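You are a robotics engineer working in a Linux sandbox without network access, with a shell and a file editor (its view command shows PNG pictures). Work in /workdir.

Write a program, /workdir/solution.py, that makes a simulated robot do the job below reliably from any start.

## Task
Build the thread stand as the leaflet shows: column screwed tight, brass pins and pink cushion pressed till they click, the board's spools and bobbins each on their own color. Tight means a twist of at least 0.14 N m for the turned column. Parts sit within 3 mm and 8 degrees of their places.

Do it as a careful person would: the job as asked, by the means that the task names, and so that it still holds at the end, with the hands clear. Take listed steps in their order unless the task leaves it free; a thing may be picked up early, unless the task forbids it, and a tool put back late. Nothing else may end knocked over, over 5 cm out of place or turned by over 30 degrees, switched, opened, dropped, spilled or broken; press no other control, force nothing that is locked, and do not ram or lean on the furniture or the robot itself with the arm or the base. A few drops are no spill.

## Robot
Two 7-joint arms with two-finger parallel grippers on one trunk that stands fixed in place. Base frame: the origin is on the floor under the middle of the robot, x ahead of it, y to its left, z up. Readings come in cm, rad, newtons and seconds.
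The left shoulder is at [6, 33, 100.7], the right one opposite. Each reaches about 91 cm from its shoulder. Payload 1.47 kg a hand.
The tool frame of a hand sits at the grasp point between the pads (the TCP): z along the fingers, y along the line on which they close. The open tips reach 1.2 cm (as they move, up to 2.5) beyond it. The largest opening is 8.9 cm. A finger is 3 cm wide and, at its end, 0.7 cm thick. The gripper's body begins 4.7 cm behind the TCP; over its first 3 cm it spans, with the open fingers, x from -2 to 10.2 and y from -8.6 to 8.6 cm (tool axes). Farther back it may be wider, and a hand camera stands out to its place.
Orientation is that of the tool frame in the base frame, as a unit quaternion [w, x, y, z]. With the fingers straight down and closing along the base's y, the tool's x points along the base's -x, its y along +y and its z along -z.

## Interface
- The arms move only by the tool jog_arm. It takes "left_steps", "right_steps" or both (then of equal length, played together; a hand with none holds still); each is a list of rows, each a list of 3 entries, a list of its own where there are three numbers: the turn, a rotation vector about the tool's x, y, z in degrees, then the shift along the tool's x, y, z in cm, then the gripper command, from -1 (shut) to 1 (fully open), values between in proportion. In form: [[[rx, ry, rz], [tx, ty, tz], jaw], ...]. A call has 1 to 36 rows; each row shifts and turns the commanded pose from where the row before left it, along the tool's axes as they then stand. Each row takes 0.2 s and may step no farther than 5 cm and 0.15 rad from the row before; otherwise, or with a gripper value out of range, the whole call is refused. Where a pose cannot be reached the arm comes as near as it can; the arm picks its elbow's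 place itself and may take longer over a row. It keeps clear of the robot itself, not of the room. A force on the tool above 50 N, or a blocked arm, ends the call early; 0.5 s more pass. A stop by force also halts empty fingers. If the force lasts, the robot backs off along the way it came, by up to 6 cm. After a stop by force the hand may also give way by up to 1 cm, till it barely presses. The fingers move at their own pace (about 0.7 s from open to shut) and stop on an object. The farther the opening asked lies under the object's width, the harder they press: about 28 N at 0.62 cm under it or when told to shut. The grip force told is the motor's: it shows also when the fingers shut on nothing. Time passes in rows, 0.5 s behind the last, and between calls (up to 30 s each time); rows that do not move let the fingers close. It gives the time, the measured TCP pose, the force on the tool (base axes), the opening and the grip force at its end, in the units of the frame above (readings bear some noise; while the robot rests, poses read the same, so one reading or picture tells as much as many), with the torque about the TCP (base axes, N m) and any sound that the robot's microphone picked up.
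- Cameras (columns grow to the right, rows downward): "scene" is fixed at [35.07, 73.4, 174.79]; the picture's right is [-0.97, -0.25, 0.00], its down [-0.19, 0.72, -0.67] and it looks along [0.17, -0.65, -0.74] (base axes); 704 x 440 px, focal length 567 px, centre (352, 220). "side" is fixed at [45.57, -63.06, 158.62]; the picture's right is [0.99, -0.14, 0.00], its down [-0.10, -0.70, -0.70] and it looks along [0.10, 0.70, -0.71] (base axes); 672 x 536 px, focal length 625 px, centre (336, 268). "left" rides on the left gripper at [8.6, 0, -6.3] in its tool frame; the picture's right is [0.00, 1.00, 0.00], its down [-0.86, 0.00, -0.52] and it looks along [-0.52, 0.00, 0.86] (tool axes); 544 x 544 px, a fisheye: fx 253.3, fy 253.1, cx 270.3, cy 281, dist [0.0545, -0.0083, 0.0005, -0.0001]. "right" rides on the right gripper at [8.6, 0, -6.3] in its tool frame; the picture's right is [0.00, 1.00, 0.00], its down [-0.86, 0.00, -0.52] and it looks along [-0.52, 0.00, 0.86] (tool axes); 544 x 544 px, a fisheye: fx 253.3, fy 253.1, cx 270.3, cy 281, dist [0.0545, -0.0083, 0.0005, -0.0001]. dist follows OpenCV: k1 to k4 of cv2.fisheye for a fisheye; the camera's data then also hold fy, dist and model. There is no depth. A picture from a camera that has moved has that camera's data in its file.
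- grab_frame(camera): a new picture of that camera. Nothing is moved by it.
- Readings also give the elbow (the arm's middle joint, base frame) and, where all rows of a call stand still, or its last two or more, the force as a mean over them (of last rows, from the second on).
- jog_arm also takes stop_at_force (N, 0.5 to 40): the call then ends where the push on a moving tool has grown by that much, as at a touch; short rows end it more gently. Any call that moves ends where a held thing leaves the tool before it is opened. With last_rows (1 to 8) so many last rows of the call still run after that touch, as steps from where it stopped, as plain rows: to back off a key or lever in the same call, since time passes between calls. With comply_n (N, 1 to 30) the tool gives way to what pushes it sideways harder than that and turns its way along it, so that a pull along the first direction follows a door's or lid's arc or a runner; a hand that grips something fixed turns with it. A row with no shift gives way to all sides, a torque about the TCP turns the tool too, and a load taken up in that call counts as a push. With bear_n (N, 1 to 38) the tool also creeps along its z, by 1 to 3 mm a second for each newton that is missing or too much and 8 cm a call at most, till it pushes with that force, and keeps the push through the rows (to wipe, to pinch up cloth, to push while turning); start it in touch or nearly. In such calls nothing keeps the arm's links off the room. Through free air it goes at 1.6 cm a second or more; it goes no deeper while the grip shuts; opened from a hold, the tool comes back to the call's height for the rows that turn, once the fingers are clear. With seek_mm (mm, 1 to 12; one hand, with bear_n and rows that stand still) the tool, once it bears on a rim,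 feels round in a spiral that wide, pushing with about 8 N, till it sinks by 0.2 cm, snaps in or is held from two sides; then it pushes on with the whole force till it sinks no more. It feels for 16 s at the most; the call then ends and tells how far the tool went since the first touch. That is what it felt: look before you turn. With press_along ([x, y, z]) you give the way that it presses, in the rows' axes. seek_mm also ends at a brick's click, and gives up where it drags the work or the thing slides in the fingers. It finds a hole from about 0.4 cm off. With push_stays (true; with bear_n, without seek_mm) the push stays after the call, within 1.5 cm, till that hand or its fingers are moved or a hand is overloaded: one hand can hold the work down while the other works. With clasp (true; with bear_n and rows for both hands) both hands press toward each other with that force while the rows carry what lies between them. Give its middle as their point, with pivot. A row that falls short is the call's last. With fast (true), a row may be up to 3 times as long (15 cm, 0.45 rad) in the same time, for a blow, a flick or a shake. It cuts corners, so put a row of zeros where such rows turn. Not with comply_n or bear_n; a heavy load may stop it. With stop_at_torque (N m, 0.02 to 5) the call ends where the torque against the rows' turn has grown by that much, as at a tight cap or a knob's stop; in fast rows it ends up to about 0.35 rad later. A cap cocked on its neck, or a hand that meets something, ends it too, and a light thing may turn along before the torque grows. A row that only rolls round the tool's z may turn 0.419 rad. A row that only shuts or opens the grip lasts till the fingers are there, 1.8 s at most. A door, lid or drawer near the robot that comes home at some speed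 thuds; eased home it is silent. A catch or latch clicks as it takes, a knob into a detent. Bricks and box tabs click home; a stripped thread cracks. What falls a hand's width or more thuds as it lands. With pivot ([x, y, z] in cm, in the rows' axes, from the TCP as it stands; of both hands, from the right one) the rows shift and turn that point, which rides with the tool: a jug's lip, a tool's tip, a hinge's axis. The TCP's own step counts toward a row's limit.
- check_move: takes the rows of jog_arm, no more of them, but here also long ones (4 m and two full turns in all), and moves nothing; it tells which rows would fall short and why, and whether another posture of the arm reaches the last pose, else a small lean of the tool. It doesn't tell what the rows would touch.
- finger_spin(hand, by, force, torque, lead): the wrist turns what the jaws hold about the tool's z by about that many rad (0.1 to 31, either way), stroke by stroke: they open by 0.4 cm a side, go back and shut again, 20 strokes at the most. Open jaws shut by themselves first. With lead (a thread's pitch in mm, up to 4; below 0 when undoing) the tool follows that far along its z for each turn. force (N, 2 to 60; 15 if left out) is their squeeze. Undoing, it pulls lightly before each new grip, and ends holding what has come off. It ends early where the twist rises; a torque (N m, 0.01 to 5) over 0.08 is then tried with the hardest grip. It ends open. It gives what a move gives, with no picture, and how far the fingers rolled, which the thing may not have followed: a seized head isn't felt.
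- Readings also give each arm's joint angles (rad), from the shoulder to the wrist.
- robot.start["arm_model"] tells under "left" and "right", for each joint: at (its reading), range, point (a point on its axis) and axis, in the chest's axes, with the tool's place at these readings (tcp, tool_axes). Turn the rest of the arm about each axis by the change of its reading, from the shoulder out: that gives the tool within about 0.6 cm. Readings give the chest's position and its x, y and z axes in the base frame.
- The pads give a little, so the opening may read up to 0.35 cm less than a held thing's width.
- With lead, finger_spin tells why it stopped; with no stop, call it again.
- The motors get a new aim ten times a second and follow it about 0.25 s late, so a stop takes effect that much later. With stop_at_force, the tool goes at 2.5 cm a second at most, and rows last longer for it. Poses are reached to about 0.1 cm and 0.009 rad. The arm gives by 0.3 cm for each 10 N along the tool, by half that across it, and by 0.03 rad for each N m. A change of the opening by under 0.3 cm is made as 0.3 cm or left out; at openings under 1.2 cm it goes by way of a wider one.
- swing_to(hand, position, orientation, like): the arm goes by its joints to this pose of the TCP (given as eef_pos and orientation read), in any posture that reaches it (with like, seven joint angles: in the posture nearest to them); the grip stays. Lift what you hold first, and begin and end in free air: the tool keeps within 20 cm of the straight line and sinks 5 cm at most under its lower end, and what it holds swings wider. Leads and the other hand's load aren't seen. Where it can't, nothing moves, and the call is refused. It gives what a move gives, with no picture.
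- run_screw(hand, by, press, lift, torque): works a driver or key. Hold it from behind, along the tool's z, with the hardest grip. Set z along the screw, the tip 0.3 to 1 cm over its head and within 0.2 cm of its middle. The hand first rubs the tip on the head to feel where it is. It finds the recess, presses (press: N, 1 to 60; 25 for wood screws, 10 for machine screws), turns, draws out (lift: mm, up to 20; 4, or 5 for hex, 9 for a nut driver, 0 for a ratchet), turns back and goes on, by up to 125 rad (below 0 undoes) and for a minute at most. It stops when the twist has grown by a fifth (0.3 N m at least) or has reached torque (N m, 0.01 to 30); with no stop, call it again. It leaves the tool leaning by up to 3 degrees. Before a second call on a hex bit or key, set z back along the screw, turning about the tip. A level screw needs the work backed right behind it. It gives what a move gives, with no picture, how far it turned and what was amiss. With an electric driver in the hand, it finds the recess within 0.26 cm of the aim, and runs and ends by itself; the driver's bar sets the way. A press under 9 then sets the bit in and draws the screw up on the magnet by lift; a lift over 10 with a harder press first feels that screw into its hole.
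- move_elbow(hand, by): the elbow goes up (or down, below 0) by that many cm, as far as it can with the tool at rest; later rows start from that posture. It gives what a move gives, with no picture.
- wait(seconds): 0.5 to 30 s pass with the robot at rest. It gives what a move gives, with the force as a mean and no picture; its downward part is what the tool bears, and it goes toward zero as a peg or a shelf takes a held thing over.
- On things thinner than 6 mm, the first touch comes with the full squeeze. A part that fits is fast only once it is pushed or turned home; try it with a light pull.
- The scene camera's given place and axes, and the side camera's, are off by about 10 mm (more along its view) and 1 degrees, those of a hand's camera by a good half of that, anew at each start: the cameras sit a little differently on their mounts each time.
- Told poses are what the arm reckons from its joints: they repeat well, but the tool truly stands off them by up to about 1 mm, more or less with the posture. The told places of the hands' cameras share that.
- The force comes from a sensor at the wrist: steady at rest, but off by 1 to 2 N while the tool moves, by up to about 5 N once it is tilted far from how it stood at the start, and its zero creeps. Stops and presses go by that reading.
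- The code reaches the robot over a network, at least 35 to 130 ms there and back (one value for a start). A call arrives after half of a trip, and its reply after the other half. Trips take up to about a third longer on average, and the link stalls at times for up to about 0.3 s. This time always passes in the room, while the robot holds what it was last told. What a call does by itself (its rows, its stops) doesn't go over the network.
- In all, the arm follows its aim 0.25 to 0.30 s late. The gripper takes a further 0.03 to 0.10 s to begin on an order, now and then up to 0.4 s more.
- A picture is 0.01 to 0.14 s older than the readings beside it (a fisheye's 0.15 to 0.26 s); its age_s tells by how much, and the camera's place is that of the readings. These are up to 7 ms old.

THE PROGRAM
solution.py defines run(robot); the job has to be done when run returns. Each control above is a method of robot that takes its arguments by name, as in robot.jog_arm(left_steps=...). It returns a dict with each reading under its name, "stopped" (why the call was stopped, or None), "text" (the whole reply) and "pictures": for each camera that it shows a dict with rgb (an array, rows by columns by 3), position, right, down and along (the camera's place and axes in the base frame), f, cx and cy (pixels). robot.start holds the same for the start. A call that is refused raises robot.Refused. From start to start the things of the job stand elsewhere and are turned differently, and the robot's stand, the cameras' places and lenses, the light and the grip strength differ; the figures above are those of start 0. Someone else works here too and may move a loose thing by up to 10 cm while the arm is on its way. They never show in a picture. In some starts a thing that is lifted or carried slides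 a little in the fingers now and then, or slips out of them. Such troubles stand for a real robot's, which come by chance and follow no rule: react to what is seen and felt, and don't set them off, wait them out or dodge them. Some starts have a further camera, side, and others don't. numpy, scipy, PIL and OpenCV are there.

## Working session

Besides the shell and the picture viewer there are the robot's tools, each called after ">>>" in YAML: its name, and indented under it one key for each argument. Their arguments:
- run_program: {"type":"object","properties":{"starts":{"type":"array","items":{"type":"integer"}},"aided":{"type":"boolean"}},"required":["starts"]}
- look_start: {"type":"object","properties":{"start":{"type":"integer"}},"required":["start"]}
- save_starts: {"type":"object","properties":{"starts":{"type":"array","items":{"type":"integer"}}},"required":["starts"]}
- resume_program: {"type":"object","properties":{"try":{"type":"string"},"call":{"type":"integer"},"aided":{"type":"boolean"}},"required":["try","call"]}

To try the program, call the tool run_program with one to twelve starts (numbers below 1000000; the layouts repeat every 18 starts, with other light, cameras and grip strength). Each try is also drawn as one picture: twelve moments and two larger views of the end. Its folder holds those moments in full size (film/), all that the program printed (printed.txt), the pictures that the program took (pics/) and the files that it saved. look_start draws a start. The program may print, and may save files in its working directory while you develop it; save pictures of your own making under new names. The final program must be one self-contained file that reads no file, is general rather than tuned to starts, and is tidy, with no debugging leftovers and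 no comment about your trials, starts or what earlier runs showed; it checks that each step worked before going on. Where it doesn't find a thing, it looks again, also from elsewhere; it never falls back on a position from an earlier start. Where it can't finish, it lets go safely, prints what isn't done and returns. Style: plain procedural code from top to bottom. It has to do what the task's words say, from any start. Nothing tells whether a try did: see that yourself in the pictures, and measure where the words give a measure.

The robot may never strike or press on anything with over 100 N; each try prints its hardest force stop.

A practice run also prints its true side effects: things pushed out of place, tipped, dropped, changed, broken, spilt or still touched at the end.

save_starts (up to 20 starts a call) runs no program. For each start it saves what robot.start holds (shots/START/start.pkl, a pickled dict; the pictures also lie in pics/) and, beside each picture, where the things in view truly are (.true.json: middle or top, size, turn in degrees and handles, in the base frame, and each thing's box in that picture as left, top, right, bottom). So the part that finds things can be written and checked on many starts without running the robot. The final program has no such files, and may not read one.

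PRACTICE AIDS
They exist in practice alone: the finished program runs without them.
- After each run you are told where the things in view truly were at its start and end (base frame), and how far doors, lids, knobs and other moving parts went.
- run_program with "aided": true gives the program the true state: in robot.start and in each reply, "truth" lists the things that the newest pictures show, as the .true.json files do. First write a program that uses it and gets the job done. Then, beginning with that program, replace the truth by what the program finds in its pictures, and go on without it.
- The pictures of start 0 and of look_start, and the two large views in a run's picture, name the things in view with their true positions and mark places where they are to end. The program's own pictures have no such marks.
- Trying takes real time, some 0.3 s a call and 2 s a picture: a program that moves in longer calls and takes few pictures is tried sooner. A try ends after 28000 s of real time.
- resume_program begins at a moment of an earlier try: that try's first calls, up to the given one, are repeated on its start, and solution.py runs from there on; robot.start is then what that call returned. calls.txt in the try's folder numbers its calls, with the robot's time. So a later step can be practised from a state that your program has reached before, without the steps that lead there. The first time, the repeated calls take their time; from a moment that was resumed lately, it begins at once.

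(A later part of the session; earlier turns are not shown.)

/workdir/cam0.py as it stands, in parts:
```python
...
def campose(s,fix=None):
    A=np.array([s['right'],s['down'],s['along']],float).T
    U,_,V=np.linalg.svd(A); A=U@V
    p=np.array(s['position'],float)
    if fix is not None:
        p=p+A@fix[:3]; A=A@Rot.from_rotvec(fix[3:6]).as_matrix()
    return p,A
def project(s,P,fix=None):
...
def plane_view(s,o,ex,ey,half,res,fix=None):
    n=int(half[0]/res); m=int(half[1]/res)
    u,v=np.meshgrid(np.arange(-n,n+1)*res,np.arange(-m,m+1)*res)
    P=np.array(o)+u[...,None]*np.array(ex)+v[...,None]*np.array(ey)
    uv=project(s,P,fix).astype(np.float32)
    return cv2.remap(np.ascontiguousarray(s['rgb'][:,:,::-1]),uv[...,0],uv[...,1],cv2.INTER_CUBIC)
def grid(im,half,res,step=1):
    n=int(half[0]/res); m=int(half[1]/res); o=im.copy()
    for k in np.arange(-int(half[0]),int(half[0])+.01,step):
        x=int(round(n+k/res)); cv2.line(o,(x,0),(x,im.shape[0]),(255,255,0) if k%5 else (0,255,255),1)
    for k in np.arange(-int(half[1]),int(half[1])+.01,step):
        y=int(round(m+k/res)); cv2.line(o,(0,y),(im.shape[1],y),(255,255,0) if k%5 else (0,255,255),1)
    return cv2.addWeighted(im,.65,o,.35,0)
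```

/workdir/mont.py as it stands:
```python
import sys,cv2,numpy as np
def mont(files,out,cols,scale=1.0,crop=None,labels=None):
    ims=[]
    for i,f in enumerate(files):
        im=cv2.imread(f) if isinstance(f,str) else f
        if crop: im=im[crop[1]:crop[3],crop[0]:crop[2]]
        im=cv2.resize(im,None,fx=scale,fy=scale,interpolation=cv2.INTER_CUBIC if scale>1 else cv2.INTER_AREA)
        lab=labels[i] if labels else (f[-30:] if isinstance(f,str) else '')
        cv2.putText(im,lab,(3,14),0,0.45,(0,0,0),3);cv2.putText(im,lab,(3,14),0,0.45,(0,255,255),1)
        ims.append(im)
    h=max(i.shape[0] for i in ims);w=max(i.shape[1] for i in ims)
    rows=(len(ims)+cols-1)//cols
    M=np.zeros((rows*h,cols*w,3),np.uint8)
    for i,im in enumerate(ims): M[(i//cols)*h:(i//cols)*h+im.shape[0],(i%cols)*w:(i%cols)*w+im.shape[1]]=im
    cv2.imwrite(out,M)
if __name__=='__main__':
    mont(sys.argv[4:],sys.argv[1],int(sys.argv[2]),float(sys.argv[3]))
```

View /workdir/v/a.png

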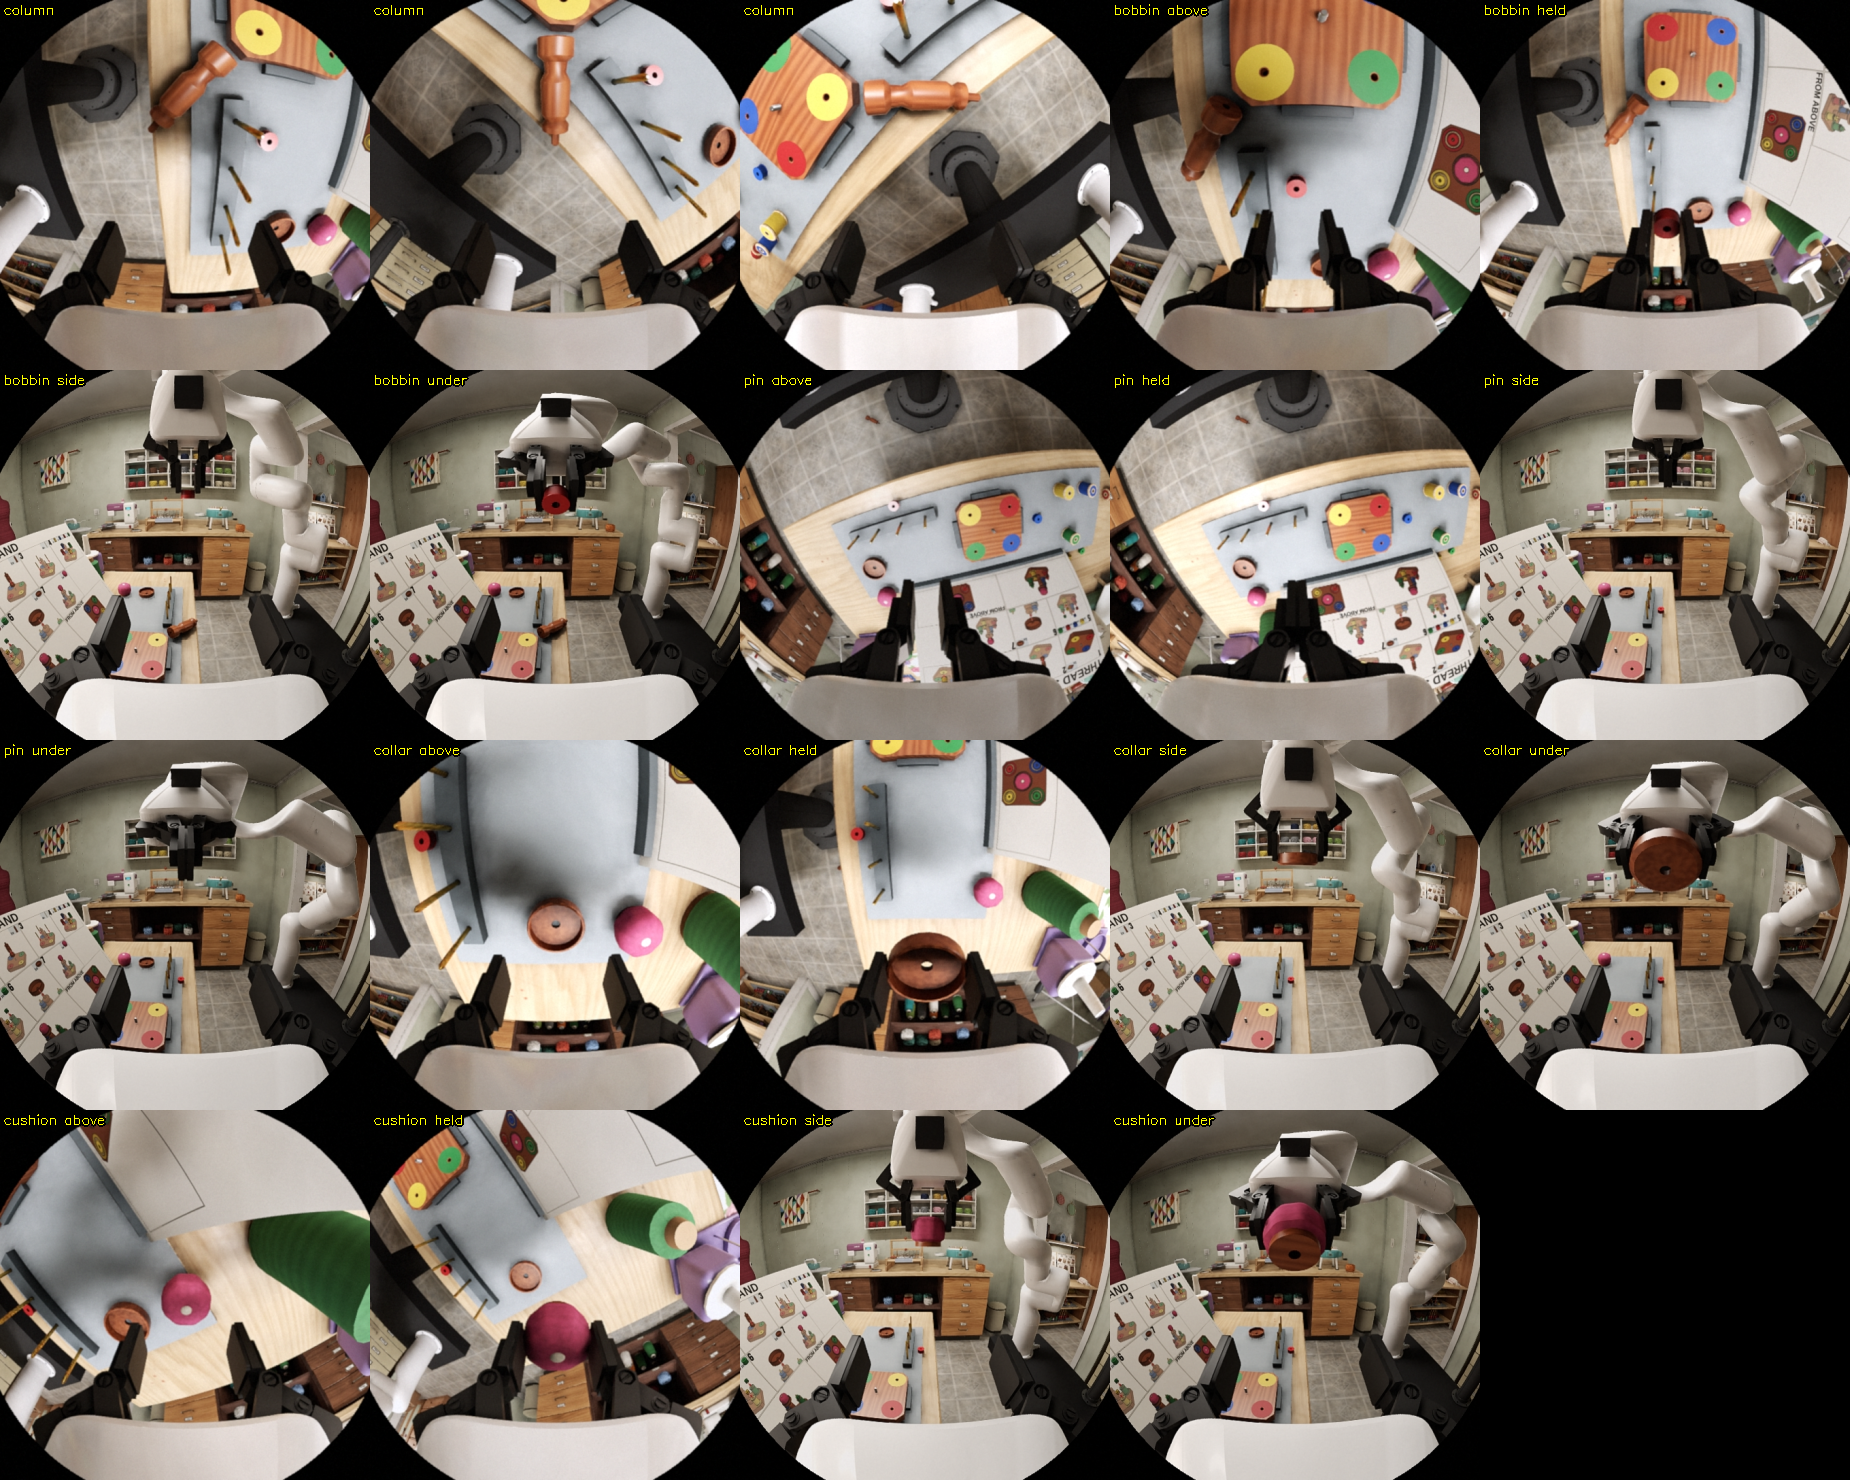

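```bash
cd /workdir
cat > t.py <<'E'
from cam0 import *
from mont import mont
fix=pickle.load(open('fix0.pkl','rb'))
S=pickle.load(open('runs/005_start0/shots.pkl','rb'))['shots']
def bright(s,g=.6):
    s=dict(s); s['rgb']=(255*(s['rgb']/255.)**g).astype(np.uint8); return s
def R_of(q): return Rot.from_quat([q[1],q[2],q[3],q[0]]).as_matrix()
ims=[]
t=np.radians(102); y=np.radians(-43-90)
ax=np.array([np.sin(t)*np.cos(y),np.sin(t)*np.sin(y),np.cos(t)])
for i in (2,0):
    s=S[i]; c=np.array([48.5,-11.1,88]); v=campose(s,fix['right'])[0]-c; e=np.cross(ax,v); e/=np.linalg.norm(e)
    ims.append(grid(plane_view(s,c,ax,e,(6,2.5),.0125,fix['right']),(6,2.5),.0125,.5))
mont(ims,'v/a.png',1,1)
ims=[]
for s in S:
    if s['tag'] in('bobbin under','collar under','cushion under','bobbin side','collar side','cushion side'):
        r=s['reading']; p=np.array(r['right_eef_pos']); R=R_of(r['right_orientation'])
        c=p+R[:,2]*(2 if 'cush' not in s['tag'] else 1.5); v=campose(s,fix['left'])[0]-c; v/=np.linalg.norm(v); e=np.cross(v,R[:,1]); e*=np.sign(e@R[:,2])
        print(s['tag'],p,np.degrees(np.arcsin(v@R[:,2])),np.linalg.norm(campose(s,fix['left'])[0]-c),[t['centre'] for t in s['truth'] if t['centre'][2]>100])
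        ims.append(grid(plane_view(bright(s),c,R[:,1],e,(3.5,3.5),.02,fix['left']),(3.5,3.5),.02,.5))
mont(ims[::2]+ims[1::2],'v/b.png',3,1)
E
python3 t.py
```

```text
bobbin side [ 48.11  -1.13 122.6 ] 2.507360544910939 24.55569402411968 [[48.1, -1.1, 120.0]]
bobbin under [ 48.41   8.02 120.96] 50.20249191894294 13.858649276594582 [[48.4, 10.1, 119.3]]
collar side [ 48.14  -1.62 122.62] 2.425544563805245 25.048669438815217 [[48.1, -1.6, 120.6]]
collar under [ 48.43   7.9  121.01] 50.603079152603975 13.965176677720535 [[48.4, 9.4, 119.8]]
cushion side [ 48.04  -1.35 122.65] 3.8404511901766094 24.804014391176725 [[48.0, -1.2, 120.3]]
cushion under [ 48.47   8.03 121.02] 51.928421785203675 14.235572206149243 [[48.5, 9.8, 119.6]]
```

View /workdir/v/a.png

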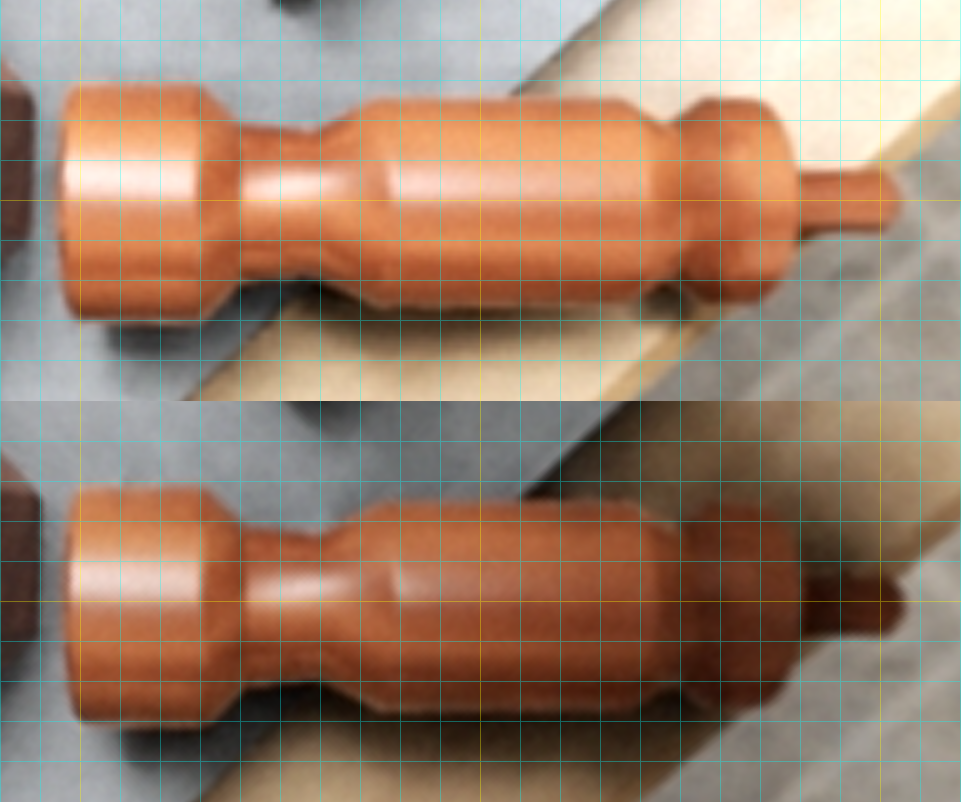

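View /workdir/v/b.png

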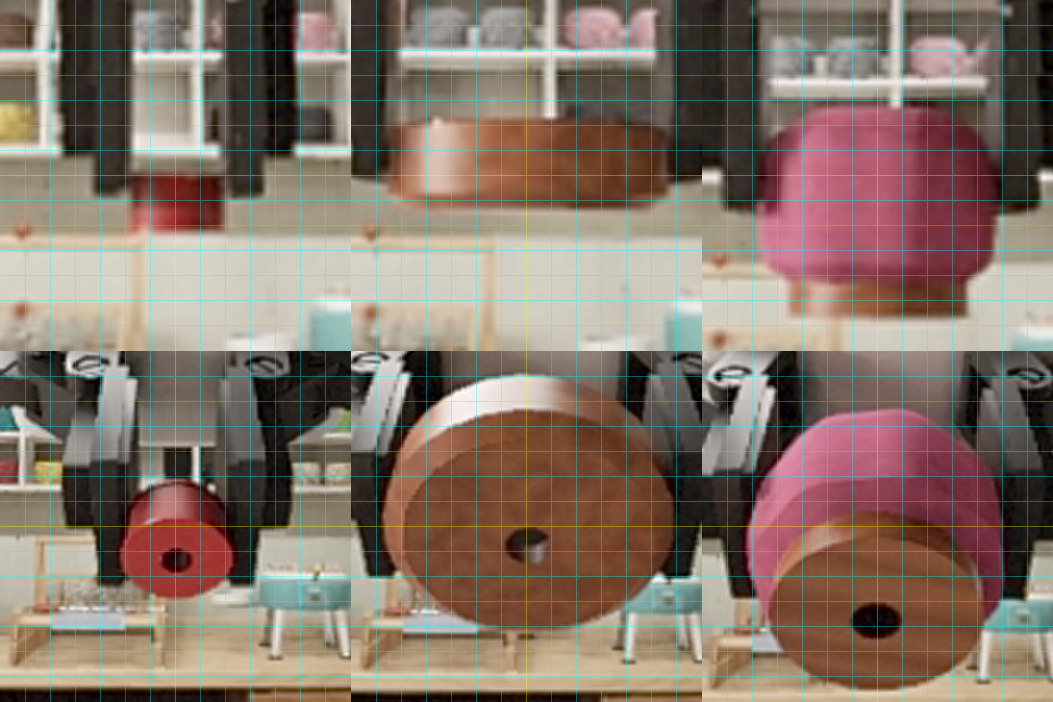

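```bash
cd /workdir
cat > t.py <<'E'
from cam0 import *
from mont import mont
fix=pickle.load(open('fix0.pkl','rb'))
S=[s for s in pickle.load(open('runs/004_start0/shots.pkl','rb'))['shots'] if s['tag']=='cal']
ims=[]
for i,z in ((0,86.9),(4,86.9)):
    s=S[i]; print(campose(s,fix['right'])[0])
    ims.append(grid(plane_view(s,[59,-1,z],[0,-1,0],[-1,0,0],(38,16),.05,fix['right']),(38,16),.05))
mont(ims,'v/a.png',1,1)
# leaflet plane by photo-consistency
def sample(s,P):
    uv=project(s,P,fix[s['hand']]).astype(np.float32); return cv2.remap(s['rgb'].astype(np.float32),uv[...,0],uv[...,1],1).mean(-1)
Y,H=np.meshgrid(np.arange(-14,14,.15),np.arange(2,10,.15))
best=[]
for x0 in np.arange(9,14,.2):
  for a in range(14,40,1):
    P=np.stack([59+x0+H*np.tan(np.radians(a)),-1+Y,86.9+H],-1)
    I=[sample(S[i],P) for i in (4,5,11,16,17,23)]; I=[(i-i.mean())/i.std() for i in I]
    best.append((np.mean(I,0).std(),x0,a))
print(sorted(best)[-3:])
E
python3 t.py
```

```text
[ 48.154   5.105 110.002]
[ 62.827   1.212 112.94 ]
[(np.float32(0.98470557), np.float64(10.999999999999993), 27), (np.float32(0.98493207), np.float64(11.199999999999992), 26), (np.float32(0.9850492), np.float64(10.799999999999994), 28)]
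```

View /workdir/v/a.png

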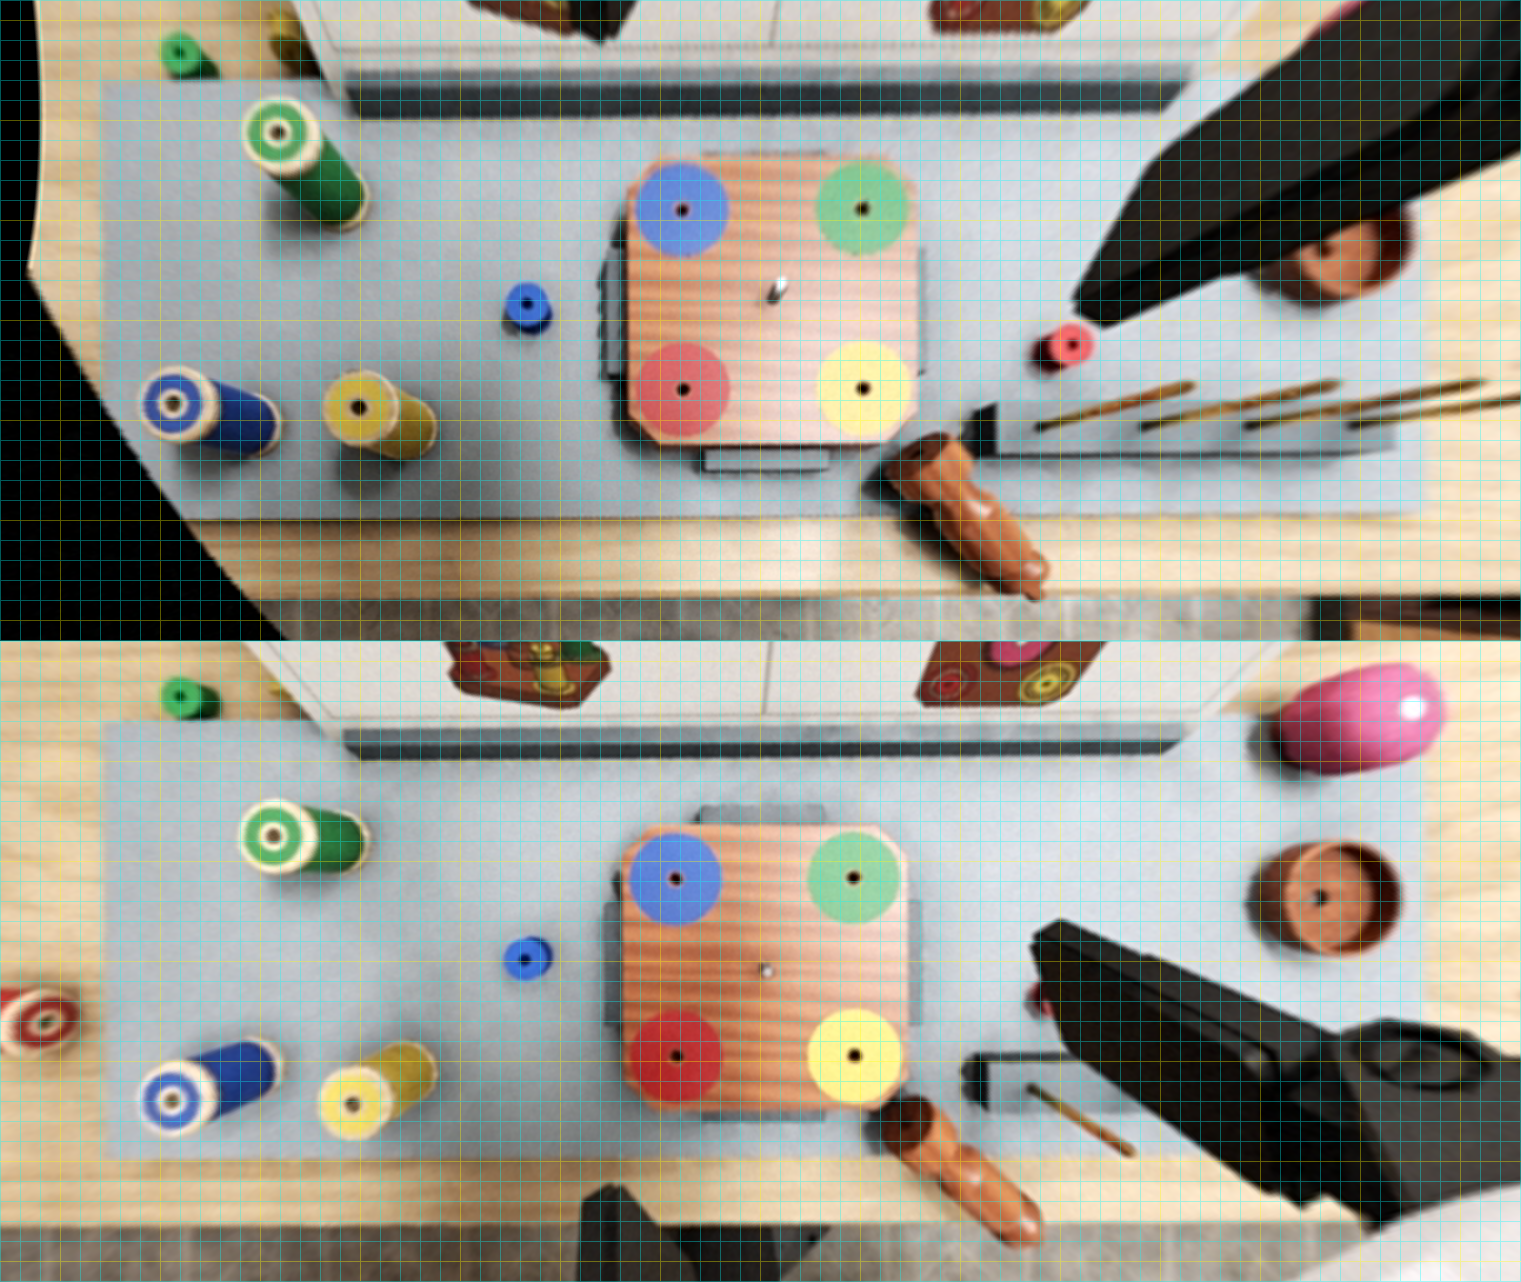

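```bash
cd /workdir
cat > t.py <<'E'
from cam0 import *
from mont import mont
ims=[]
for st,c,b in ((0,'side',(59,-1)),(3,'scene',(64,-1)),(1,'scene',(64,-6))):
    s=pickle.load(open(f'shots/{st}/start.pkl','rb'))['pictures'][c]
    print(s['position']-[*b,0])
    ims.append(grid(plane_view(s,[b[0]+15,b[1],86],[0,-1,0],[-1,0,0],(60,30),.2),(60,30),.2,5))
mont(ims,'v/a.png',1,1.3)
E
python3 t.py
```

```text
[-13.43 -62.06 158.62]
[  2.22 -69.7  182.67]
[-13.3   52.12 175.6 ]
```

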